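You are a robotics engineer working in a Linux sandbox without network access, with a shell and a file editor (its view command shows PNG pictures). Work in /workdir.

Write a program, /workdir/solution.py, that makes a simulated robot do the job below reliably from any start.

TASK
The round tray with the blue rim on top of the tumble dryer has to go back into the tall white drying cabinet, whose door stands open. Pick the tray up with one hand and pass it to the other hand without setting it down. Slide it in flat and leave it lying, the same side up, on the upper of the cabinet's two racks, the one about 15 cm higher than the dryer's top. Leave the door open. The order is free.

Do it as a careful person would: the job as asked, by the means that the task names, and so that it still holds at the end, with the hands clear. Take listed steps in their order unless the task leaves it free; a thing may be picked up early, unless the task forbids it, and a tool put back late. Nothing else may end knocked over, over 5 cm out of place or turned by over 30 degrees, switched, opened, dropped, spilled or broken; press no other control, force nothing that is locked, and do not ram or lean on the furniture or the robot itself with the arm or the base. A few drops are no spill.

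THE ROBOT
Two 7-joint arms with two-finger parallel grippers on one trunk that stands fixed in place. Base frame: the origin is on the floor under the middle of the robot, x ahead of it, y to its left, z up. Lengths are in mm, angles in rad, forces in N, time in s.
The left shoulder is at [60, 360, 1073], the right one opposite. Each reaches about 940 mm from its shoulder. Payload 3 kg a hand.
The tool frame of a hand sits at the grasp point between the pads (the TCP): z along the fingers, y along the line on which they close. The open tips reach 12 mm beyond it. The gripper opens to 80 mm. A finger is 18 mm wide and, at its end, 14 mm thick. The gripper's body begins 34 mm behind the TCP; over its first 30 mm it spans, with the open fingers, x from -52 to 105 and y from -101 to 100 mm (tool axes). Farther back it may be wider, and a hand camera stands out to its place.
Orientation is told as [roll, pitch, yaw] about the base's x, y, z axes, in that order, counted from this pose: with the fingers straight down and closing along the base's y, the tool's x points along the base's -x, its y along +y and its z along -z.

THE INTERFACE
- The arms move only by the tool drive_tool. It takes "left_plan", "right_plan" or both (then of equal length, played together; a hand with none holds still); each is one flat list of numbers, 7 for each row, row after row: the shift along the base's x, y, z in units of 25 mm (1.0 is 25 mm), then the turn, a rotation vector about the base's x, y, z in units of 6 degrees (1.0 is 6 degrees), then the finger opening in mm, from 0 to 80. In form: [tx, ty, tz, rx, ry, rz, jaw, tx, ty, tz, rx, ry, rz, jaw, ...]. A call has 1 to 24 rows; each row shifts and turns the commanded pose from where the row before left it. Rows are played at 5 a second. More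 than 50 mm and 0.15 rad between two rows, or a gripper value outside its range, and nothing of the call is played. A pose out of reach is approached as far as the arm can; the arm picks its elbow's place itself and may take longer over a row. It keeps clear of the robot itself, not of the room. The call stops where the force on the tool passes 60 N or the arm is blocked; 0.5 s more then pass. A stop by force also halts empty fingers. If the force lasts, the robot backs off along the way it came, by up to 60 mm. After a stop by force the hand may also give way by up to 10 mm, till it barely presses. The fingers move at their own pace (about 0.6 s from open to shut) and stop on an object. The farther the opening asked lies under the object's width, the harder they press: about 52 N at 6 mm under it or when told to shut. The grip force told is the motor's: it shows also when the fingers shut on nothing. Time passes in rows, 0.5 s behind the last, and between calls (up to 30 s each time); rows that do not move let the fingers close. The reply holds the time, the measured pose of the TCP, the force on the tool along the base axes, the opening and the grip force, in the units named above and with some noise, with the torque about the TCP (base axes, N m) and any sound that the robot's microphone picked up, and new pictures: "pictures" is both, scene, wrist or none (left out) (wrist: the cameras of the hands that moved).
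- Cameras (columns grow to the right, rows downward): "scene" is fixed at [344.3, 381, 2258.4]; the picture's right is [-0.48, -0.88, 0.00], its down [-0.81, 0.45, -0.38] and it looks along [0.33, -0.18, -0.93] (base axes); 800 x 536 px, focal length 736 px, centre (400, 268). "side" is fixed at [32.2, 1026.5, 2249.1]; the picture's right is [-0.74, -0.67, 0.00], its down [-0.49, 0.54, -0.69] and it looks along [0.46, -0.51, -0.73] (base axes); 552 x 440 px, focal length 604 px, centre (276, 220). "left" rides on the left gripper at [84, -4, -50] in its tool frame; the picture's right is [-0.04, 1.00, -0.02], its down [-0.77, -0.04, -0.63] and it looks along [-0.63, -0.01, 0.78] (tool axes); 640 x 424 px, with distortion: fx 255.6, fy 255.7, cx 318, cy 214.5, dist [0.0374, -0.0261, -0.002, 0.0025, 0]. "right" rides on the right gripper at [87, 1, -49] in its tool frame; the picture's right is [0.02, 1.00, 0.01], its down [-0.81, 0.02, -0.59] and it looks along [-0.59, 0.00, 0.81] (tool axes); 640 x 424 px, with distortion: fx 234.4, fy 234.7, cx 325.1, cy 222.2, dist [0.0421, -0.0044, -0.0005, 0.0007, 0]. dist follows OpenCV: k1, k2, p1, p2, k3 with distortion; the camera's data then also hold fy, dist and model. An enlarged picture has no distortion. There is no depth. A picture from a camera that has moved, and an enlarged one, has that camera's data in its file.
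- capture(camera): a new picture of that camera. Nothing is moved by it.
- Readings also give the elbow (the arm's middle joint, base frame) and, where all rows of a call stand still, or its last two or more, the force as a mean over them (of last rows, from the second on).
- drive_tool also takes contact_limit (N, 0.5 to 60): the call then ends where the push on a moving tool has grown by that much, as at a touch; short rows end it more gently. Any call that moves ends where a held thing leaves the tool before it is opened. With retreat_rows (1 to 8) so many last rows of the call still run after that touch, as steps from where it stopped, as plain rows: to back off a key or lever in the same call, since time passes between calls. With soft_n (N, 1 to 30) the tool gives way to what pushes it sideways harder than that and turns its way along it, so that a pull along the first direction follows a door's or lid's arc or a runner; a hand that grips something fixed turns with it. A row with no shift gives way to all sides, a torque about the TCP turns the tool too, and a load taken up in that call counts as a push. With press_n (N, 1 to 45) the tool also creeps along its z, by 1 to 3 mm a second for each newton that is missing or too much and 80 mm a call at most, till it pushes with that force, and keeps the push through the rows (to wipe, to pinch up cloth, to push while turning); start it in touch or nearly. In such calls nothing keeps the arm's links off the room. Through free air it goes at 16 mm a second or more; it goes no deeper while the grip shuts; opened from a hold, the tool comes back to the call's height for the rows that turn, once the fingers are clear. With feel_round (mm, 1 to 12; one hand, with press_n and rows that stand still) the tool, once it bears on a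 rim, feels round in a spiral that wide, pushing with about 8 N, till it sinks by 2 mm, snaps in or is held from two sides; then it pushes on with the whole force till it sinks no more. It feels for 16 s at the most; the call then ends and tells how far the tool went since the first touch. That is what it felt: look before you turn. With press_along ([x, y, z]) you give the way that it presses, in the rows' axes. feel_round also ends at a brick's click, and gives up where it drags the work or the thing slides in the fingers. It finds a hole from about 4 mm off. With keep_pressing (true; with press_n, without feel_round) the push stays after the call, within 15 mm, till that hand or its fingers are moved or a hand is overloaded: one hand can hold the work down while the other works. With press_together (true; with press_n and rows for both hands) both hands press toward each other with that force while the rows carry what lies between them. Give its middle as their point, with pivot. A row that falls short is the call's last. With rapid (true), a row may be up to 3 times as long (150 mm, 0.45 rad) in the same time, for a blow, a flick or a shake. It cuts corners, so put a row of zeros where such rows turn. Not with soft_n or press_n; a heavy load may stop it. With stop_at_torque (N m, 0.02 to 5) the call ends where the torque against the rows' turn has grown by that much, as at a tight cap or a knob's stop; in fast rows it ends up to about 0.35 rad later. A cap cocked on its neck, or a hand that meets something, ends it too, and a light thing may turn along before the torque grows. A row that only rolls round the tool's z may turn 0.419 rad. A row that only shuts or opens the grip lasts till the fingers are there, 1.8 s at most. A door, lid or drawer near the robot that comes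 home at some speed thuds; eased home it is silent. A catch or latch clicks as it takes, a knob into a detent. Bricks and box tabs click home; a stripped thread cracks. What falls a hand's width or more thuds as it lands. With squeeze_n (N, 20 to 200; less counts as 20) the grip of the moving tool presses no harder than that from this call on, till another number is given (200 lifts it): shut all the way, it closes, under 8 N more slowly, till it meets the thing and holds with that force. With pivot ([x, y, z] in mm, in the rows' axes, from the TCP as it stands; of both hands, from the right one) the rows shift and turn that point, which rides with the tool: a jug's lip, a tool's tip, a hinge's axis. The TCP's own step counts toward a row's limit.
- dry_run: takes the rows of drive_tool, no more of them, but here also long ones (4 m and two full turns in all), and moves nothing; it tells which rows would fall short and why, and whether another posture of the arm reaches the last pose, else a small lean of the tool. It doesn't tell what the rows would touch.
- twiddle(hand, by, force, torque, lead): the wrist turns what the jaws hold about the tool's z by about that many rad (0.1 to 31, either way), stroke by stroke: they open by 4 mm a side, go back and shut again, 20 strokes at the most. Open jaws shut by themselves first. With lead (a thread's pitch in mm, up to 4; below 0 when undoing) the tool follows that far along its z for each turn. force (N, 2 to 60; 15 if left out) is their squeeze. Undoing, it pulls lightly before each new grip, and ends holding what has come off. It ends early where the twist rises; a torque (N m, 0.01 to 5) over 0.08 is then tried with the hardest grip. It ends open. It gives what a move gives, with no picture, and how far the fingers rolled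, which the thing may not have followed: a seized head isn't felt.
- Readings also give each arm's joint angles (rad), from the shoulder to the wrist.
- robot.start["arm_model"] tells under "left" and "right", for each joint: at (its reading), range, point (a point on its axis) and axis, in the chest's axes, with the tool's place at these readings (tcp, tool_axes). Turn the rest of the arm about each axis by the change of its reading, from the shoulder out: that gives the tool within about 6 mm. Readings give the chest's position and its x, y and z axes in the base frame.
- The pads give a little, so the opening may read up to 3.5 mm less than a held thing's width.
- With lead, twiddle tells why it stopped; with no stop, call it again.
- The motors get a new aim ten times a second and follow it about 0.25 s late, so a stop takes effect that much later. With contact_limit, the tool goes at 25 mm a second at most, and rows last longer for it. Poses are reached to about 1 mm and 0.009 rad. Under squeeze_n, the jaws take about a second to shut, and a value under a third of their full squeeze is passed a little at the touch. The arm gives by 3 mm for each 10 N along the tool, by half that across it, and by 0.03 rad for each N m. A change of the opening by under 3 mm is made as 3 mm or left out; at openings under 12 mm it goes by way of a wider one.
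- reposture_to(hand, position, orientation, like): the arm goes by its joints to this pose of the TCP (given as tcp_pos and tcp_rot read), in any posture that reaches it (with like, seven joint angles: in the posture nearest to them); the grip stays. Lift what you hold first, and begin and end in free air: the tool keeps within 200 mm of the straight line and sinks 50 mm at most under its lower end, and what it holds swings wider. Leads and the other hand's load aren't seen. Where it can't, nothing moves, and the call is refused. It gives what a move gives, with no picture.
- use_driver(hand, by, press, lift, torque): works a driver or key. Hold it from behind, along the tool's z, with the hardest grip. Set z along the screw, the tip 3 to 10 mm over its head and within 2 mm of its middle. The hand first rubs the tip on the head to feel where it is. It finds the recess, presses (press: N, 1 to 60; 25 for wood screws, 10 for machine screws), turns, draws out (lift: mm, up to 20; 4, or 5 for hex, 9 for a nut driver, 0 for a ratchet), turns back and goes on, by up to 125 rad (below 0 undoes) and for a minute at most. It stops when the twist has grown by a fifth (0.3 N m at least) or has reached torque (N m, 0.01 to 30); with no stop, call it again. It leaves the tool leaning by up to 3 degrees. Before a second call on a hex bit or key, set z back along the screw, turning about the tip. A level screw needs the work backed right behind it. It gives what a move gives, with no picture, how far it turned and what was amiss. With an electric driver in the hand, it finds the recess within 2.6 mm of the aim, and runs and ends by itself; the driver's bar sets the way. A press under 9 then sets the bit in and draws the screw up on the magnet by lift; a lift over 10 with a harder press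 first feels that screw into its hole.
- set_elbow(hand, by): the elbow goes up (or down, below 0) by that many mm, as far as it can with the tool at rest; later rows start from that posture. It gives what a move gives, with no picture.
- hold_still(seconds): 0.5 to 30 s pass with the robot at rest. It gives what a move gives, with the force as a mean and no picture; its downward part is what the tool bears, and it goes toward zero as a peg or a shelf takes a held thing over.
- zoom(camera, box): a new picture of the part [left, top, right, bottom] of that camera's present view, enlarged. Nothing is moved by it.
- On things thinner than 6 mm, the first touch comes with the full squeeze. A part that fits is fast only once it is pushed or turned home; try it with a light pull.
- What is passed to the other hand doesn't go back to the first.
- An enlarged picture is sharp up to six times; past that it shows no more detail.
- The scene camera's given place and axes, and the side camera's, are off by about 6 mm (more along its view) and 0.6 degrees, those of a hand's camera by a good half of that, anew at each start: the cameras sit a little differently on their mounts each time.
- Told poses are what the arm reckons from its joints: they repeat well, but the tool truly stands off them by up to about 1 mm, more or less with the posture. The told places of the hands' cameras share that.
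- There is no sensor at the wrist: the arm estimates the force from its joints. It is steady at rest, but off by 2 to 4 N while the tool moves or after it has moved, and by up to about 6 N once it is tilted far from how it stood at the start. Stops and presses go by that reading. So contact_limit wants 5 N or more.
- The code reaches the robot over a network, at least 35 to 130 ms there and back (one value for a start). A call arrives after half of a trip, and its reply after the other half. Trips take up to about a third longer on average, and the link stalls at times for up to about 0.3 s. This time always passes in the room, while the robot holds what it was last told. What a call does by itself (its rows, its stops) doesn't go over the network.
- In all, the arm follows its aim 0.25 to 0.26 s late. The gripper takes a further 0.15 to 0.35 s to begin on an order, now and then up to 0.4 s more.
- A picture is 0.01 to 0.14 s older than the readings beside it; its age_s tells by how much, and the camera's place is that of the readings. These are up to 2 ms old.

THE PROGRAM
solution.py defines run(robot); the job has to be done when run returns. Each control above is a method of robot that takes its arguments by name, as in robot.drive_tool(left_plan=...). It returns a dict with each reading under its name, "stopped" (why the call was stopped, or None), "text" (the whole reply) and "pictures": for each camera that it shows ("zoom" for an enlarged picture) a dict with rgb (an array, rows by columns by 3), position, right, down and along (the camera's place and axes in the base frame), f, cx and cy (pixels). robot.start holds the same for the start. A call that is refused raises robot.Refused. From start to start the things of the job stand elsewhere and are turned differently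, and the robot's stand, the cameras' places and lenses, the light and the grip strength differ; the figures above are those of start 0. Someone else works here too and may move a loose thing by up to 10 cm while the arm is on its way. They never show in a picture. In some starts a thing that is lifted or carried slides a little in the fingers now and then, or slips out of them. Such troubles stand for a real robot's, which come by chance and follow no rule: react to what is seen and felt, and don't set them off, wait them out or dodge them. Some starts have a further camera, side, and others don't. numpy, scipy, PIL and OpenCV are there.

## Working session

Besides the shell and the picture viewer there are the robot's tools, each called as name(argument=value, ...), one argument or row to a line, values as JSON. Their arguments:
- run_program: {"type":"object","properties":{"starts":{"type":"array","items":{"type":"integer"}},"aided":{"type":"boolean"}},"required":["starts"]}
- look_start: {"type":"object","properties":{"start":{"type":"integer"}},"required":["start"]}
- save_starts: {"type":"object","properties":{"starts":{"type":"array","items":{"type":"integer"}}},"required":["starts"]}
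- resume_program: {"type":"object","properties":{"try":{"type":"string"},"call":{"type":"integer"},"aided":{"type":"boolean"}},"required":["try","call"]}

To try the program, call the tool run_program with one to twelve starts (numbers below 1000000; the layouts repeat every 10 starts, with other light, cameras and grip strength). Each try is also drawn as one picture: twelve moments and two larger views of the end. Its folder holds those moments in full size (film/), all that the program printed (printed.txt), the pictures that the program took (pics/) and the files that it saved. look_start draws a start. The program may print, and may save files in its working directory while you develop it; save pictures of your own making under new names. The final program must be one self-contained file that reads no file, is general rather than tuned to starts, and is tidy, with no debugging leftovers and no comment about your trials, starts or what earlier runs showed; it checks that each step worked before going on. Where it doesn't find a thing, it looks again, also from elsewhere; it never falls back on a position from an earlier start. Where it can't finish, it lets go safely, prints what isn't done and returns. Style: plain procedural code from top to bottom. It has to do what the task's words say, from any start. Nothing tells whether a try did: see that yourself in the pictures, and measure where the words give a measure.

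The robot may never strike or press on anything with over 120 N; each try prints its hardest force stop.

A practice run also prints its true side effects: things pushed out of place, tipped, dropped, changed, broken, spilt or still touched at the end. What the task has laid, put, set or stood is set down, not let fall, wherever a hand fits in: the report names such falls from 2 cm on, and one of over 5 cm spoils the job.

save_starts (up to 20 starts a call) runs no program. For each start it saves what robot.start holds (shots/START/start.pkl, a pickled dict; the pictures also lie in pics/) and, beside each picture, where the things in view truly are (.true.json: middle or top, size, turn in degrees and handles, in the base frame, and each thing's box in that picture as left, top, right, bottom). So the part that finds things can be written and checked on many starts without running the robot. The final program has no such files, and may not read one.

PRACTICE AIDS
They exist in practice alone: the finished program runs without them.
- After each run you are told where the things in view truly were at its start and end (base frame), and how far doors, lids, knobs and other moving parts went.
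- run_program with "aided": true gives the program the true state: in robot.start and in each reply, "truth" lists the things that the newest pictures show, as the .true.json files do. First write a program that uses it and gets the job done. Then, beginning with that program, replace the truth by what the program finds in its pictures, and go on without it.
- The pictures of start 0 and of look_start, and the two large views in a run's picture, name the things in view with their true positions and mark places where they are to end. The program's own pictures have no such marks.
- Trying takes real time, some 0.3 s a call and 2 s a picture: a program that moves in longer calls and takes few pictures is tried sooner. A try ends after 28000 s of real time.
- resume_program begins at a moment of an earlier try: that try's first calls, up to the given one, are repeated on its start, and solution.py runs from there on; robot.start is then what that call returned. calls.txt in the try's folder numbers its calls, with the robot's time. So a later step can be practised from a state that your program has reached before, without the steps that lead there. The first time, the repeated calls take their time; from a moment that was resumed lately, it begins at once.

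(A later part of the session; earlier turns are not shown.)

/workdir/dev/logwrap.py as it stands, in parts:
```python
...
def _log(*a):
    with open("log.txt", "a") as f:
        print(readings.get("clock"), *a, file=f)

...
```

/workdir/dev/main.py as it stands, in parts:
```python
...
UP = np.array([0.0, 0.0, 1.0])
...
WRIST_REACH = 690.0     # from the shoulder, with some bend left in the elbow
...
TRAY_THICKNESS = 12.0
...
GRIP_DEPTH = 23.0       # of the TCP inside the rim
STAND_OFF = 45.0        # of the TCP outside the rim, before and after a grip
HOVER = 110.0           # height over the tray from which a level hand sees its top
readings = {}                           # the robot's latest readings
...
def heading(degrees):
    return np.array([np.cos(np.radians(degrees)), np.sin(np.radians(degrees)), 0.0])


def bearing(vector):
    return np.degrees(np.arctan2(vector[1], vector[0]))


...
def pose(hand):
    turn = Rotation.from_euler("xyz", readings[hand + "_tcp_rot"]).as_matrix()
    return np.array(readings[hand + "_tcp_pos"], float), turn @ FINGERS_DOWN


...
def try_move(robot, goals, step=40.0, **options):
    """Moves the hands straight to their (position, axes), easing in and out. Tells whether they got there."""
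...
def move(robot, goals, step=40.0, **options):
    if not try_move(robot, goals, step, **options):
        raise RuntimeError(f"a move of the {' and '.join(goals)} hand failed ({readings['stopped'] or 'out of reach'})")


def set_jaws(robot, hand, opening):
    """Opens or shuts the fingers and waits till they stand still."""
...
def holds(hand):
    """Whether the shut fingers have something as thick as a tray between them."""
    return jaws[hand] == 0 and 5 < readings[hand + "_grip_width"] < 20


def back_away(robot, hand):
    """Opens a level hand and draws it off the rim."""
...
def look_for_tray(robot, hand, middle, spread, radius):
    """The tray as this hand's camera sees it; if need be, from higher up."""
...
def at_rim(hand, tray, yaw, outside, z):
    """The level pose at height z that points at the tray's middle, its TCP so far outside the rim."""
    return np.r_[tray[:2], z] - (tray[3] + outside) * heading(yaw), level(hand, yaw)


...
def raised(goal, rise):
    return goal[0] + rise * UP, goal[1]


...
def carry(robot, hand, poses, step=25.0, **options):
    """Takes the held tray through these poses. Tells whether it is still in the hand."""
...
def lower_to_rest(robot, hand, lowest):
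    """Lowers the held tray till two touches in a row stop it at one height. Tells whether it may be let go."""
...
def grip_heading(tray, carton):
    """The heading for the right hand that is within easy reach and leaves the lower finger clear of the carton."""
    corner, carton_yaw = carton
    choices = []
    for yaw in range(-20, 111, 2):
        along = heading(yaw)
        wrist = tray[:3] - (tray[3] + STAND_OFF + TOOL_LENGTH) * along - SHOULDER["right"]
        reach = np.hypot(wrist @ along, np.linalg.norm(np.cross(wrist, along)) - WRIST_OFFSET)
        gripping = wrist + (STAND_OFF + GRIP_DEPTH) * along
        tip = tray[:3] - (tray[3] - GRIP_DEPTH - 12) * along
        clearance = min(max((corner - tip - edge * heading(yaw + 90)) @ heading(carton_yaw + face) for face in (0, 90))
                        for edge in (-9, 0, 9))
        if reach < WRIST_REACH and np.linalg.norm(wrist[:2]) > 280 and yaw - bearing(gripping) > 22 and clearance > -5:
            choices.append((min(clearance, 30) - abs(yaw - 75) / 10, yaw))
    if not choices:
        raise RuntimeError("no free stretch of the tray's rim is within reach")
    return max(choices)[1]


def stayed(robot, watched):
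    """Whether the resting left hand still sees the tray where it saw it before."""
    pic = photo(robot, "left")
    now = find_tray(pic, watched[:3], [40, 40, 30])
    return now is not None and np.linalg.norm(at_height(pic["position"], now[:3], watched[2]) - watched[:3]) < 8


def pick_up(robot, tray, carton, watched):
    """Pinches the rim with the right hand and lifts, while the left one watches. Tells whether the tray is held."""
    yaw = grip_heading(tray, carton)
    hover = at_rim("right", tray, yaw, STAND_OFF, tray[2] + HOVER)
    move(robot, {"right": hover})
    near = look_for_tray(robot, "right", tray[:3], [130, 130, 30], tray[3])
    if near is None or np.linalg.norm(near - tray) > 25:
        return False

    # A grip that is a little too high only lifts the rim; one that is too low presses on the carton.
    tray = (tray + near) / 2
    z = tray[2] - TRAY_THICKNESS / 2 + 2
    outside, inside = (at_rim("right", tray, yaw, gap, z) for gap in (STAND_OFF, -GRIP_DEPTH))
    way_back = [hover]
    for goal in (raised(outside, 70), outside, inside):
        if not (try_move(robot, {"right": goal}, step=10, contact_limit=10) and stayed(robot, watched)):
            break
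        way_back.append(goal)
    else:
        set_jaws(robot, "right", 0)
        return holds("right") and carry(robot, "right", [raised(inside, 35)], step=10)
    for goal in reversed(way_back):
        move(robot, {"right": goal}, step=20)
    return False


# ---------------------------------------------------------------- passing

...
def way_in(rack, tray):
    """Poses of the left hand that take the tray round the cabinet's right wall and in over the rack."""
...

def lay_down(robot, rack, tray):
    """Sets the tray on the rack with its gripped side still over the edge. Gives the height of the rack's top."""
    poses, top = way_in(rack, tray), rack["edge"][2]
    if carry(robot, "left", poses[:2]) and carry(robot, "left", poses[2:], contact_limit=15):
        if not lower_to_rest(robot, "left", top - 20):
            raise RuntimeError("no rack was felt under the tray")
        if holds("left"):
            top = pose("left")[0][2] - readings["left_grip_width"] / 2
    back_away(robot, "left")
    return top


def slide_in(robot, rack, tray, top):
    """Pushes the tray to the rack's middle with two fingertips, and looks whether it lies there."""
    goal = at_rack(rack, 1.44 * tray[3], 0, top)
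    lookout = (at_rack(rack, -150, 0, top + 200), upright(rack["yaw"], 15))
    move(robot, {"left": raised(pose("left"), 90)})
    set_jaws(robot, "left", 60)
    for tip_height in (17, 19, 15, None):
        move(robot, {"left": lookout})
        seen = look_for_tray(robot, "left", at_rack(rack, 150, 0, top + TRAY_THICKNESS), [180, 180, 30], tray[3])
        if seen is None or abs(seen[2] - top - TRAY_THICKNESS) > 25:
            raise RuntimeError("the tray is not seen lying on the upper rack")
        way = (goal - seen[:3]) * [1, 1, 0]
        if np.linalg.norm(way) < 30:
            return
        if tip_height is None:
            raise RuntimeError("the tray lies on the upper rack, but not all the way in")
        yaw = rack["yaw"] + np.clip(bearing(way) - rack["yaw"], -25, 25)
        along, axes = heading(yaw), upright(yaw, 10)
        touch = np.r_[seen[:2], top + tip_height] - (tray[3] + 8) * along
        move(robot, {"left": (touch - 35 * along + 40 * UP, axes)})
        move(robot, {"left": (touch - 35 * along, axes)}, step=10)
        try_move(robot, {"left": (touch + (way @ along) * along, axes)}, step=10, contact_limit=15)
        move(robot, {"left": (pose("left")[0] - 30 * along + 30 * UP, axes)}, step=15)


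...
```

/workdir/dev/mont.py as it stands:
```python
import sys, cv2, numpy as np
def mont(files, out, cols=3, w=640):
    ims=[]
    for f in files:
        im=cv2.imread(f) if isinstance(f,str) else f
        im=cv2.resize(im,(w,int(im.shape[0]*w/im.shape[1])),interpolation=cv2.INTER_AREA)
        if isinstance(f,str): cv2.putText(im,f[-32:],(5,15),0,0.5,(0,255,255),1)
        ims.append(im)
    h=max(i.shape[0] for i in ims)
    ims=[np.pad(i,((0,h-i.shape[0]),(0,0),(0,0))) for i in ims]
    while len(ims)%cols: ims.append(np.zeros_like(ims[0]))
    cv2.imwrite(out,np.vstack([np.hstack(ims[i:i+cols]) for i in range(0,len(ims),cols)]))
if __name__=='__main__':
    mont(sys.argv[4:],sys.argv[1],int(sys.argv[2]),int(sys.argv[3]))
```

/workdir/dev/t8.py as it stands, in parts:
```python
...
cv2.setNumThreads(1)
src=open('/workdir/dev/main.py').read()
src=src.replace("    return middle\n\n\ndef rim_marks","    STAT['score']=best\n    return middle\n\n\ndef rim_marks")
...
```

run_program(
  starts=[30,31,32,33,34,35,36,37,38,39],
  aided=true,
)

```text
start 30: the program ran to its end; ended at 141 s after 70 calls; force stops 0; side effects: none; picture: runs/012_start30/film.png
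truly, at the start (base frame, mm): round tray middle [895.0, -233.0, 972.0], turned -33.0 degrees; drying cabinet upper rack top [879.0, 608.0, 996.0], turned -86.0 degrees; cabinet timer middle [624.0, 200.0, 1226.0], turned to 0.0 degrees (shut 0.0, open 270.0)
truly, at the end (base frame, mm): round tray middle [875.0, 597.0, 1002.0], turned 58.0 degrees; drying cabinet upper rack top [879.0, 608.0, 996.0], turned -86.0 degrees; tumble dryer program dial middle [590.0, -208.0, 772.0], turned to -0.0 degrees (shut 0.0, open 315.0); cabinet timer middle [624.0, 200.0, 1226.0], turned to 0.0 degrees (shut 0.0, open 270.0); tumble dryer water tank middle [660.0, -20.0, 764.0], slid to 0.0 (shut 0.0, open 200.0); tumble dryer start button middle [616.0, -467.0, 756.0], slid to -0.0 (shut 0.0, open 2.0)
truly, parts that move: cabinet timer turns from 0 (shut) to 270 (open) degrees: 0 at the start, 0 to 0 on the way, 0 at the end; tumble dryer start button slides from 0 (shut) to 2 (open) mm: -0 at the start, -0 to -0 on the way, -0 at the end; tumble dryer power button slides from 0 (shut) to 2 (open) mm: -0 at the start, -0 to -0 on the way, -0 at the end; tumble dryer program dial turns from 0 (shut) to 315 (open) degrees: -0 at the start, -0 to -0 on the way, -0 at the end; tumble dryer water tank slides from 0 (shut) to 200 (open) mm: 0 at the start, 0 to 0 on the way, 0 at the end
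FAULT 0
Done: the tray lies flat on the upper rack.

start 31: the program ran to its end; ended at 132 s after 64 calls; force stops 0; side effects: none; picture: runs/012_start31/film.png
truly, at the start (base frame, mm): round tray middle [748.0, -379.0, 977.0], turned 141.0 degrees; drying cabinet upper rack top [875.0, 561.0, 1001.0], turned -89.0 degrees; cabinet timer middle [602.0, 164.0, 1231.0], turned to 0.0 degrees (shut 0.0, open 270.0); fusing tape box middle [758.0, -372.0, 911.0], turned -179.0 degrees; tumble dryer program dial middle [550.0, -242.0, 778.0], turned to -0.0 degrees (shut 0.0, open 315.0)
truly, at the end (base frame, mm): round tray middle [869.0, 554.0, 1007.0], turned -134.0 degrees; drying cabinet upper rack top [875.0, 561.0, 1001.0], turned -89.0 degrees; tumble dryer program dial middle [550.0, -242.0, 778.0], turned to -0.0 degrees (shut 0.0, open 315.0); tumble dryer water tank middle [629.0, -57.0, 770.0], slid to 0.0 (shut 0.0, open 200.0); cabinet timer middle [602.0, 164.0, 1231.0], turned to 0.0 degrees (shut 0.0, open 270.0); fusing tape box middle [758.0, -372.0, 911.0], turned -179.0 degrees
truly, parts that move: cabinet timer turns from 0 (shut) to 270 (open) degrees: 0 at the start, 0 to 0 on the way, 0 at the end; tumble dryer program dial turns from 0 (shut) to 315 (open) degrees: -0 at the start, -0 to -0 on the way, -0 at the end; tumble dryer start button slides from 0 (shut) to 2 (open) mm: -0 at the start, -0 to -0 on the way, -0 at the end; tumble dryer power button slides from 0 (shut) to 2 (open) mm: -0 at the start, -0 to -0 on the way, -0 at the end; tumble dryer water tank slides from 0 (shut) to 200 (open) mm: 0 at the start, 0 to 0 on the way, 0 at the end; drying cabinet door turns from 0 (shut)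 to 100 (open) degrees: 100 at the start, 100 to 100 on the way, 100 at the end
FAULT 1
Done: the tray lies flat on the upper rack.

start 32: the program ran to its end; ended at 135 s after 64 calls; force stops 0; side effects: none; picture: runs/012_start32/film.png
truly, at the start (base frame, mm): round tray middle [905.0, -363.0, 977.0], turned -4.0 degrees; drying cabinet upper rack top [868.0, 454.0, 1001.0], turned -88.0 degrees; cabinet timer middle [597.0, 57.0, 1231.0], turned to 0.0 degrees (shut 0.0, open 270.0); felt dryer ball middle [1032.0, -236.0, 1303.0], turned -178.0 degrees; felt dryer ball middle [1030.0, -166.0, 1303.0], turned -178.0 degrees; felt dryer ball middle [1028.0, -96.0, 1303.0], turned -178.0 degrees; dryer ball tray middle [1067.0, -200.0, 1289.0], turned -88.0 degrees
truly, at the end (base frame, mm): round tray middle [863.0, 446.0, 1007.0], turned 131.0 degrees; drying cabinet upper rack top [868.0, 454.0, 1001.0], turned -88.0 degrees; tumble dryer program dial middle [547.0, -349.0, 778.0], turned to -0.0 degrees (shut 0.0, open 315.0); tumble dryer water tank middle [624.0, -164.0, 770.0], slid to 0.0 (shut 0.0, open 200.0); cabinet timer middle [597.0, 57.0, 1231.0], turned to 0.0 degrees (shut 0.0, open 270.0)
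truly, parts that move: cabinet timer turns from 0 (shut) to 270 (open) degrees: 0 at the start, 0 to 0 on the way, 0 at the end; drying cabinet door turns from 0 (shut) to 100 (open) degrees: 100 at the start, 100 to 100 on the way, 100 at the end; tumble dryer start button slides from 0 (shut) to 2 (open) mm: -0 at the start, -0 to -0 on the way, -0 at the end; tumble dryer program dial turns from 0 (shut) to 315 (open) degrees: -0 at the start, -0 to -0 on the way, -0 at the end; tumble dryer water tank slides from 0 (shut) to 200 (open) mm: 0 at the start, 0 to 0 on the way, 0 at the end
FAULT 2
Done: the tray lies flat on the upper rack.

start 33: the program ran to its end; ended at 161 s after 79 calls; force stops 0; side effects: none; picture: runs/012_start33/film.png
truly, at the start (base frame, mm): round tray middle [791.0, -383.0, 973.0], turned -104.0 degrees; drying cabinet upper rack top [930.0, 502.0, 997.0], turned -90.0 degrees; cabinet timer middle [652.0, 110.0, 1227.0], turned to 0.0 degrees (shut 0.0, open 270.0); fusing tape box middle [799.0, -376.0, 907.0], turned -180.0 degrees; tumble dryer program dial middle [594.0, -295.0, 774.0], turned to -0.0 degrees (shut 0.0, open 315.0)
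truly, at the end (base frame, mm): round tray middle [923.0, 503.0, 1003.0], turned -19.0 degrees; drying cabinet upper rack top [930.0, 502.0, 997.0], turned -90.0 degrees; tumble dryer program dial middle [594.0, -295.0, 774.0], turned to -0.0 degrees (shut 0.0, open 315.0); tumble dryer water tank middle [675.0, -111.0, 766.0], slid to 0.0 (shut 0.0, open 200.0); cabinet timer middle [652.0, 110.0, 1227.0], turned to 0.0 degrees (shut 0.0, open 270.0); fusing tape box middle [799.0, -376.0, 907.0], turned -180.0 degrees
truly, parts that move: cabinet timer turns from 0 (shut) to 270 (open) degrees: 0 at the start, 0 to 0 on the way, 0 at the end; tumble dryer program dial turns from 0 (shut) to 315 (open) degrees: -0 at the start, -0 to -0 on the way, -0 at the end; tumble dryer start button slides from 0 (shut) to 2 (open) mm: -0 at the start, -0 to -0 on the way, -0 at the end; tumble dryer power button slides from 0 (shut) to 2 (open) mm: -0 at the start, -0 to -0 on the way, -0 at the end; tumble dryer water tank slides from 0 (shut) to 200 (open) mm: 0 at the start, 0 to 0 on the way, 0 at the end; drying cabinet door turns from 0 (shut) to 100 (open) degrees: 100 at the start, 100 to 100 on the way, 100 at the end
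FAULT 3
Done: the tray lies flat on the upper rack.

start 34: the program ran to its end; ended at 85 s after 44 calls; force stops 0; side effects: none; picture: runs/012_start34/film.png
truly, at the start (base frame, mm): round tray middle [847.0, -401.0, 974.0], turned 38.0 degrees; drying cabinet upper rack top [944.0, 438.0, 998.0], turned -92.0 degrees; cabinet timer middle [652.0, 56.0, 1228.0], turned to 0.0 degrees (shut 0.0, open 270.0)
truly, at the end (base frame, mm): round tray middle [847.0, -402.0, 974.0], turned 38.0 degrees; drying cabinet upper rack top [944.0, 438.0, 998.0], turned -92.0 degrees; fusing tape box middle [866.0, -390.0, 908.0], turned 178.0 degrees; cabinet timer middle [652.0, 56.0, 1228.0], turned to 0.0 degrees (shut 0.0, open 270.0); tumble dryer program dial middle [580.0, -347.0, 775.0], turned to -0.0 degrees (shut 0.0, open 315.0)
truly, parts that move: cabinet timer turns from 0 (shut) to 270 (open) degrees: 0 at the start, 0 to 0 on the way, 0 at the end; drying cabinet door turns from 0 (shut) to 100 (open) degrees: 100 at the start, 100 to 100 on the way, 100 at the end; tumble dryer start button slides from 0 (shut) to 2 (open) mm: -0 at the start, -0 to -0 on the way, -0 at the end; tumble dryer power button slides from 0 (shut) to 2 (open) mm: -0 at the start, -0 to -0 on the way, -0 at the end; tumble dryer program dial turns from 0 (shut) to 315 (open) degrees: -0 at the start, -0 to -0 on the way, -0 at the end; tumble dryer water tank slides from 0 (shut) to 200 (open) mm: 0 at the start, 0 to 0 on the way, 0 at the end
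FAULT 4
Not done: the tray is not in its place, because the left hand does not see the tray in the right one.

start 35: the program ran to its end; ended at 145 s after 70 calls; force stops 0; side effects: none; picture: runs/012_start35/film.png
truly, at the start (base frame, mm): round tray middle [763.0, -279.0, 980.0], turned 161.0 degrees; cabinet timer middle [612.0, 193.0, 1234.0], turned to 0.0 degrees (shut 0.0, open 270.0)
truly, at the end (base frame, mm): round tray middle [873.0, 583.0, 1010.0], turned -113.0 degrees; drying cabinet upper rack top [877.0, 595.0, 1004.0], turned -88.0 degrees; tumble dryer program dial middle [569.0, -214.0, 781.0], turned to -0.0 degrees (shut 0.0, open 315.0); fusing tape box middle [776.0, -285.0, 914.0], turned -178.0 degrees; cabinet timer middle [612.0, 193.0, 1234.0], turned to 0.0 degrees (shut 0.0, open 270.0); tumble dryer water tank middle [643.0, -28.0, 773.0], slid to 0.0 (shut 0.0, open 200.0)
truly, parts that move: cabinet timer turns from 0 (shut) to 270 (open) degrees: 0 at the start, 0 to 0 on the way, 0 at the end; tumble dryer start button slides from 0 (shut) to 2 (open) mm: -0 at the start, -0 to -0 on the way, -0 at the end; tumble dryer power button slides from 0 (shut) to 2 (open) mm: -0 at the start, -0 to -0 on the way, -0 at the end; tumble dryer program dial turns from 0 (shut) to 315 (open) degrees: -0 at the start, -0 to -0 on the way, -0 at the end; tumble dryer water tank slides from 0 (shut) to 200 (open) mm: 0 at the start, 0 to 0 on the way, 0 at the end
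FAULT 5
Done: the tray lies flat on the upper rack.

start 36: the program ran to its end; ended at 99 s after 49 calls; force stops 0; side effects: round tray is still touched; picture: runs/012_start36/film.png
truly, at the start (base frame, mm): round tray middle [729.0, -234.0, 971.0], turned 152.0 degrees; drying cabinet upper rack top [911.0, 555.0, 995.0], turned -91.0 degrees; cabinet timer middle [620.0, 172.0, 1225.0], turned to 0.0 degrees (shut 0.0, open 270.0)
truly, at the end (base frame, mm): round tray middle [526.0, 448.0, 905.0], turned -138.0 degrees; drying cabinet upper rack top [911.0, 555.0, 995.0], turned -91.0 degrees; tumble dryer program dial middle [549.0, -232.0, 772.0], turned to -0.0 degrees (shut 0.0, open 315.0); fusing tape box middle [754.0, -232.0, 905.0], turned 179.0 degrees; tumble dryer water tank middle [636.0, -51.0, 764.0], slid to 0.0 (shut 0.0, open 200.0)
truly, parts that move: cabinet timer turns from 0 (shut) to 270 (open) degrees: 0 at the start, 0 to 0 on the way, 0 at the end; tumble dryer program dial turns from 0 (shut) to 315 (open) degrees: -0 at the start, -0 to -0 on the way, -0 at the end; tumble dryer start button slides from 0 (shut) to 2 (open) mm: -0 at the start, -0 to -0 on the way, -0 at the end; tumble dryer power button slides from 0 (shut) to 2 (open) mm: -0 at the start, -0 to -0 on the way, -0 at the end; tumble dryer water tank slides from 0 (shut) to 200 (open) mm: 0 at the start, 0 to 0 on the way, 0 at the end
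FAULT 6
Not done: the tray is not in its place, because the left hand was stopped while it carried the tray.
The left hand keeps the tray: nothing was felt under it to set it on.

start 37: the program ran to its end; ended at 122 s after 61 calls; force stops 0; side effects: none; picture: runs/012_start37/film.png
truly, at the start (base frame, mm): round tray middle [745.0, -296.0, 970.0], turned 45.0 degrees; drying cabinet upper rack top [849.0, 399.0, 994.0], turned -86.0 degrees; cabinet timer middle [596.0, -10.0, 1224.0], turned to 0.0 degrees (shut 0.0, open 270.0); fusing tape box middle [761.0, -308.0, 904.0], turned -176.0 degrees
truly, at the end (base frame, mm): round tray middle [845.0, 395.0, 1000.0], turned 116.0 degrees; drying cabinet upper rack top [849.0, 399.0, 994.0], turned -86.0 degrees; cabinet timer middle [596.0, -10.0, 1224.0], turned to 0.0 degrees (shut 0.0, open 270.0); tumble dryer water tank middle [633.0, -230.0, 762.0], slid to 0.0 (shut 0.0, open 200.0); tumble dryer program dial middle [564.0, -418.0, 770.0], turned to -0.0 degrees (shut 0.0, open 315.0); fusing tape box middle [761.0, -308.0, 904.0], turned -176.0 degrees
truly, parts that move: cabinet timer turns from 0 (shut) to 270 (open) degrees: 0 at the start, 0 to 0 on the way, 0 at the end; drying cabinet door turns from 0 (shut) to 100 (open) degrees: 100 at the start, 100 to 100 on the way, 100 at the end; tumble dryer program dial turns from 0 (shut) to 315 (open) degrees: -0 at the start, -0 to -0 on the way, -0 at the end; tumble dryer power button slides from 0 (shut) to 2 (open) mm: -0 at the start, -0 to -0 on the way, -0 at the end; tumble dryer water tank slides from 0 (shut) to 200 (open) mm: 0 at the start, 0 to 0 on the way, 0 at the end
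Done: the tray lies flat on the upper rack.

start 38: the program ran to its end; ended at 63 s after 37 calls; force stops 0; side effects: none; picture: runs/012_start38/film.png
truly, at the start (base frame, mm): round tray middle [858.0, -185.0, 985.0], turned -44.0 degrees; drying cabinet upper rack top [835.0, 639.0, 1009.0], turned -84.0 degrees
truly, at the end (base frame, mm): round tray middle [879.0, -143.0, 985.0], turned -43.0 degrees; drying cabinet upper rack top [835.0, 639.0, 1009.0], turned -84.0 degrees; cabinet timer middle [597.0, 221.0, 1239.0], turned to 0.0 degrees (shut 0.0, open 270.0); fusing tape box middle [879.0, -187.0, 919.0], turned -174.0 degrees; tumble dryer program dial middle [581.0, -188.0, 786.0], turned to -0.0 degrees (shut 0.0, open 315.0)
truly, parts that move: cabinet timer turns from 0 (shut) to 270 (open) degrees: 0 at the start, 0 to 0 on the way, 0 at the end; tumble dryer start button slides from 0 (shut) to 2 (open) mm: -0 at the start, -0 to -0 on the way, -0 at the end; tumble dryer power button slides from 0 (shut) to 2 (open) mm: -0 at the start, -0 to -0 on the way, -0 at the end; tumble dryer program dial turns from 0 (shut) to 315 (open) degrees: -0 at the start, -0 to -0 on the way, -0 at the end; tumble dryer water tank slides from 0 (shut) to 200 (open) mm: 0 at the start, 0 to 0 on the way, 0 at the end
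FAULT 8
Not done: the tray is not in its place, because no free stretch of the tray's rim is within reach.

start 39: the program ran to its end; ended at 85 s after 43 calls; force stops 0; side effects: round tray is still touched; picture: runs/012_start39/film.png
truly, at the start (base frame, mm): round tray middle [683.0, -340.0, 973.0], turned 66.0 degrees; drying cabinet upper rack top [924.0, 488.0, 997.0], turned -89.0 degrees; cabinet timer middle [651.0, 92.0, 1227.0], turned to 0.0 degrees (shut 0.0, open 270.0)
truly, at the end (base frame, mm): round tray middle [435.0, -32.0, 943.0], turned 76.0 degrees; drying cabinet upper rack top [924.0, 488.0, 997.0], turned -89.0 degrees; fusing tape box middle [698.0, -347.0, 907.0], turned -179.0 degrees; tumble dryer program dial middle [599.0, -314.0, 773.0], turned to -0.0 degrees (shut 0.0, open 315.0); cabinet timer middle [651.0, 92.0, 1227.0], turned to 0.0 degrees (shut 0.0, open 270.0); tumble dryer water tank middle [677.0, -129.0, 765.0], slid to 0.0 (shut 0.0, open 200.0)
truly, parts that move: cabinet timer turns from 0 (shut) to 270 (open) degrees: 0 at the start, 0 to 0 on the way, 0 at the end; drying cabinet door turns from 0 (shut) to 100 (open) degrees: 100 at the start, 100 to 100 on the way, 100 at the end; tumble dryer start button slides from 0 (shut) to 2 (open) mm: -0 at the start, -0 to -0 on the way, -0 at the end; tumble dryer power button slides from 0 (shut) to 2 (open) mm: -0 at the start, -0 to -0 on the way, -0 at the end; tumble dryer program dial turns from 0 (shut) to 315 (open) degrees: -0 at the start, -0 to -0 on the way, -0 at the end; tumble dryer water tank slides from 0 (shut) to 200 (open) mm: 0 at the start, 0 to 0 on the way, 0 at the end
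FAULT 9
Not done: the tray is not in its place, because of an injected fault.
The left hand keeps the tray: nothing was felt under it to set it on.
```

```bash
cd /workdir && for d in 006_start34 007_start48214 003_start4 006_start32 007_start3002 007_start104732; do head -1 runs/$d/log.txt | cut -c1-70; done; for s in 31 37; do echo == $s; grep -v "find_tray\|TEXT" runs/012_start$s/log.txt | awk '$1>38 && $1<80' | cut -c1-90; done; python3 dev/mont.py dev/m1.png 3 420 $(for d in 006_start34 007_start48214 003_start4 006_start32 007_start3002 007_start104732; do ls runs/$d/film/*.png | head -1; done)
```

```text
1.6 move True left [400.4, 237.0, 1290.0] [1.2, -1.0, 1.2] 80.1 [0.14,
1.8 move True left [399.7, 218.5, 1289.8] [1.3, -1.0, -1.1] 80.0 [0.17
[{'name': 'round tray', 'centre': [847.0, -401.0, 974.0], 'size': [310
2.4 move True left [399.8, 263.4, 1289.6] [-0.4, 0.0, -1.9] 79.9 [0.14
1.8 move True left [399.8, 160.6, 1290.0] [1.5, 0.4, -0.4] 80.0 [0.34,
2.3 move True left [400.1, 282.3, 1290.4] [0.9, 1.6, 0.0] 80.1 [0.09, 
== 31
39.7 move True right [716.1, -505.0, 976.8] [-0.2, 1.1, 0.7] 80.0 [-0.21, 0.9, -0.48, 1.44
39.7 stayed True
39.7 TRUE [748.0, -379.0, 977.0] 0
42.2 TRUE [748.0, -379.0, 977.0] 0
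43.2 TRUE [748.0, -379.0, 1011.0] 0
44.9 move True right [716.8, -505.2, 1011.3] [-1.0, 0.9, -2.3] 12.0 [-0.19, 0.85, -0.51, 1
44.9 FAULT 1
44.9 TRUE [738.0, -415.0, 977.0] 0
47.9 move True right [704.6, -549.1, 999.3] [0.3, 0.8, 3.4] 60.5 [-0.28, 0.92, -0.5, 1.36,
47.9 TRUE [739.0, -415.0, 999.0] 6
49.3 move True right [707.0, -548.9, 1011.5] [0.8, 0.9, -0.5] 13.3 [-0.28, 0.9, -0.51, 1.3
49.3 TRUE [749.0, -371.0, 1000.0] 5
50.7 move True right [716.3, -504.7, 1011.3] [-0.8, 0.5, -1.7] 13.3 [-0.21, 0.84, -0.48, 1
50.7 pick_up True
50.7 TRUE [749.0, -372.0, 1000.0] 5
54.3 move True left [412.6, 195.0, 1160.9] [-2.5, 0.8, 1.8] 80.0 [0.42, -0.52, -0.5, 2.71,
54.3 TRUE [423.0, -383.0, 1032.0] 5
58.0 move True right [389.6, -516.6, 1044.4] [-0.2, -0.8, -2.1] 13.3 [-0.15, 0.19, -0.84, 
58.0 TRUE [418.0, -203.0, 1034.0] 5
60.8 move True right [386.3, -337.0, 1045.0] [0.1, 1.3, -2.0] 13.1 [0.01, -0.28, -0.63, 2.
60.8 TRUE [412.0, -24.0, 1035.0] 4
63.3 move True right [412.1, -162.0, 1044.6] [0.8, -0.6, -0.9] 13.1 [0.31, -0.18, -0.34, 2
63.3 look_for_tray [407.8, -28.7, 1045.6, 155.5]
63.3 TRUE [412.0, -25.0, 1035.0] 4
65.4 move True left [407.6, 172.5, 1044.9] [-2.1, 1.3, 2.0] 80.0 [0.48, -0.21, -0.55, 2.75
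65.4 TRUE [412.0, -24.0, 1035.0] 4
68.9 move True left [407.3, 103.8, 1044.2] [-1.6, 0.9, -0.5] 80.0 [0.59, -0.19, -0.42, 2.7
68.9 TRUE [412.0, -25.0, 1044.0] 0
71.6 TRUE [412.0, -25.0, 1044.0] 0
72.6 pass_over True
72.6 TRUE [412.0, -25.0, 1042.0] 1
75.2 TRUE [412.0, -25.0, 1042.0] 1
76.1 TRUE [412.0, -25.0, 1042.0] 1
77.9 move True right [412.7, -230.5, 1044.1] [-0.1, 1.3, 0.7] 80.0 [0.2, -0.15, -0.44, 2.7
77.9 TRUE [405.0, 308.0, 1044.0] 1
== 37
39.7 move True right [738.8, -437.0, 970.3] [-0.5, 1.9, 0.4] 80.1 [-0.19, 1.0, -0.39, 1.24
39.7 stayed True
39.7 TRUE [745.0, -296.0, 970.0] 0
42.5 TRUE [745.0, -296.0, 970.0] 0
43.5 TRUE [744.0, -295.0, 1003.0] 0
45.4 move True right [738.6, -436.3, 1003.4] [-1.6, 1.1, -1.4] 12.1 [-0.2, 0.94, -0.38, 1.
45.4 pick_up True
45.4 TRUE [744.0, -295.0, 1003.0] 0
49.0 move True left [403.3, 194.9, 1149.4] [-2.1, 1.2, -4.7] 80.1 [0.59, -0.6, -0.66, 2.75
49.0 TRUE [424.0, -311.0, 1034.0] 0
52.6 move True right [418.5, -451.9, 1033.7] [-0.8, -0.6, -1.8] 12.1 [-0.1, 0.22, -0.68, 2
52.6 TRUE [415.0, -166.0, 1031.0] 0
54.8 move True right [409.1, -306.9, 1032.6] [-2.7, -1.0, -2.3] 12.1 [0.07, -0.07, -0.53, 
54.8 TRUE [404.0, -20.0, 1032.0] 0
57.0 move True right [402.7, -161.0, 1032.6] [-1.0, 0.6, 0.8] 12.1 [0.27, -0.16, -0.3, 2.7
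57.0 look_for_tray [400.1, -18.1, 1037.9, 155.2]
57.0 TRUE [404.0, -20.0, 1032.0] 0
59.1 move True left [400.2, 190.3, 1032.9] [-1.5, 1.7, -1.3] 80.1 [0.69, -0.23, -0.8, 2.77
59.1 TRUE [404.0, -20.0, 1032.0] 0
62.6 move True left [400.0, 123.8, 1032.8] [-2.2, -1.0, -2.3] 80.1 [0.79, -0.21, -0.68, 2.
62.6 TRUE [404.0, -20.0, 1033.0] 0
65.2 TRUE [404.0, -20.0, 1033.0] 0
66.2 pass_over True
66.2 TRUE [404.0, -20.0, 1032.0] 0
68.8 TRUE [404.0, -20.0, 1032.0] 0
69.8 TRUE [404.0, -20.0, 1032.0] 0
71.6 move True right [402.8, -230.1, 1032.3] [-0.5, 0.1, 1.0] 79.7 [0.16, -0.14, -0.41, 2.
71.6 TRUE [397.0, 100.0, 1034.0] 0
73.6 move True left [379.1, 242.0, 1033.2] [-5.0, 0.1, -3.7] 11.7 [0.54, -0.38, -0.86, 2.8
73.6 TRUE [455.0, 233.0, 1033.0] 0
75.6 move True left [391.6, 361.5, 1031.8] [-2.2, -0.6, -1.2] 11.7 [0.3, -0.45, -1.01, 2.8
75.6 TRUE [585.0, 311.0, 1034.0] 0
79.9 move True left [473.8, 401.3, 1033.4] [-2.6, 2.9, -2.7] 11.7 [0.38, -0.4, -0.94, 2.84
79.9 TRUE [724.0, 386.0, 1033.0] 0
```

View /workdir/dev/m1.png

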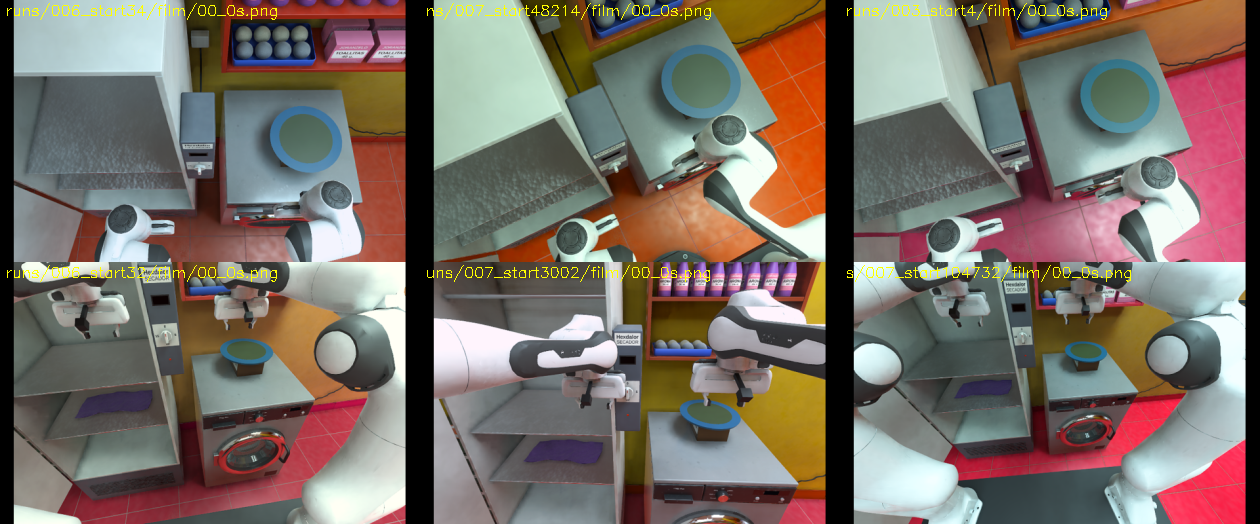

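```bash
cd /workdir && python3 - <<'E'
s=open('dev/main.py').read()
def rep(old,new):
    global s
    assert old in s, old
    s=s.replace(old,new)
rep('''    """The heading for the right hand that is within easy reach and leaves the lower finger clear of the carton."""
''','''    """The right hand's best heading within easy reach, and the room left between its lower finger and the carton."""
''')
rep('''        if reach < WRIST_REACH and np.linalg.norm(wrist[:2]) > 280 and yaw - bearing(gripping) > 22 and clearance > -5:
            choices.append((min(clearance, 30) - abs(yaw - 75) / 10, yaw))
''','''        if reach < WRIST_REACH and np.linalg.norm(wrist[:2]) > 280 and yaw - bearing(gripping) > 22 and room > -22:
            choices.append((min(room, 30) - abs(yaw - 75) / 10, yaw, room))
''')
rep('''        clearance = min(max((corner - tip - edge * heading(yaw + 90)) @ heading(carton_yaw + face) for face in (0, 90))
                        for edge in (-9, 0, 9))
''','''        room = min(max((corner - tip - edge * heading(yaw + 90)) @ heading(carton_yaw + face) for face in (0, 90))
                   for edge in (-9, 0, 9))
''')
rep("    return max(choices)[1]\n","    return max(choices)[1:]\n")
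a=s.index("def pick_up("); b=s.index("# ---------------------------------------------------------------- passing")
s=s[:a]+'''def reach_in(robot, poses, watched):
    """Takes the open right hand through these poses; back again if it meets something or the tray moves."""
    way_back = [pose("right")]
    for goal in poses:
        if not (try_move(robot, {"right": goal}, step=10, contact_limit=10) and stayed(robot, watched)):
            for earlier in reversed(way_back):
                move(robot, {"right": earlier}, step=20)
            return False
        way_back.append(goal)
    return True


def pick_up(robot, tray, carton, watched):
    """Pinches the rim with the right hand and lifts, while the left one watches. Tells whether the tray is up."""
    yaw, room = grip_heading(tray, carton)
    move(robot, {"right": at_rim("right", tray, yaw, STAND_OFF, tray[2] + HOVER)})
    near = look_for_tray(robot, "right", tray[:3], [130, 130, 30], tray[3])
    if near is None or np.linalg.norm(near - tray) > 25:
        return False
    tray = (tray + near) / 2

    # A grip that is a little too high only lifts the rim; one that is too low presses on the carton.
    z = tray[2] - TRAY_THICKNESS / 2 + 2
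    depth = GRIP_DEPTH + min(room - 6, 0)
    outside, inside = (at_rim("right", tray, yaw, gap, z) for gap in (STAND_OFF, -depth))
    if not reach_in(robot, [raised(outside, 70), outside, inside], watched):
        return False
    set_jaws(robot, "right", 0)
    if holds("right") and depth < GRIP_DEPTH - 6:
        # Too little of the rim is free for a firm grip: draw more of it over the carton's edge first.
        carry(robot, "right", [(inside[0] - 45 * heading(yaw), inside[1])], step=10)
        return False
    return holds("right") and carry(robot, "right", [raised(inside, 35)], step=10)


'''+s[b:]
a=s.index("def lay_down("); b=s.index("def slide_in(")
s=s[:a]+'''def bring_in(robot, rack, tray):
    """Carries the tray in over the rack; higher up if it meets the edge. Tells whether it is still in the hand."""
    poses = way_in(rack, tray)
    if not carry(robot, "left", poses[:1]):
        return False
    for rise in (0, 30, 60):
        if not carry(robot, "left", [raised(poses[1], rise)]):
            return False
        arrived = all(try_move(robot, {"left": raised(goal, rise)}, step=25, contact_limit=15) for goal in poses[2:])
        if arrived or not holds("left"):
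            return holds("left")
    raise RuntimeError("the tray met something on its way into the cabinet")


def lay_down(robot, rack, tray):
    """Sets the tray on the rack with its gripped side still over the edge. Gives the height of the rack's top."""
    top = rack["edge"][2]
    if bring_in(robot, rack, tray):
        if not lower_to_rest(robot, "left", top - 20):
            raise RuntimeError("no rack was felt under the tray")
        if holds("left"):
            top = pose("left")[0][2] - readings["left_grip_width"] / 2
    back_away(robot, "left")
    return top


'''+s[b:]
open('dev/main.py','w').write(s)
E
cat > dev/faults2.py <<'E'

# ---- development fault injection: the tray is really shifted on its carton after the survey
_TRAYS = np.array([[895,-233],[748,-379],[905,-363],[791,-383],[847,-401],[763,-279],[729,-234],[745,-296],[858,-185],[683,-340]])
_SHIFT = [(-55,-50),(20,62),(70,-10),(0,-62),(60,25),(-80,0),None,(90,-30),(21,42),(-50,45)]
_F = {"n": None}
_o = {n: globals()[n] for n in "pick_up lay_down".split()}
def pick_up(robot, tray, carton, watched):
    if _F["n"] is None:
        n = _F["n"] = int(np.linalg.norm(_TRAYS - tray[:2], axis=1).argmin())
        if _SHIFT[n] and _o["pick_up"](robot, tray, carton, watched):
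            p, a = pose("right")
            move(robot, {"right": (p + np.r_[_SHIFT[n], -20], a)}, step=15)
            lower_to_rest(robot, "right", p[2] - 60); back_away(robot, "right"); move(robot, {"right": raised(pose("right"), 130)})
            _log("FAULT", n)
    return _o["pick_up"](robot, tray, carton, watched)
def lay_down(robot, rack, tray):
    if _F["n"] == 6: rack["edge"] = rack["edge"] - 45 * UP
    return _o["lay_down"](robot, rack, tray)
E
cat dev/main.py dev/logwrap.py dev/faults2.py > solution.py; python3 -c "import solution"
```

```text
(no output)
```

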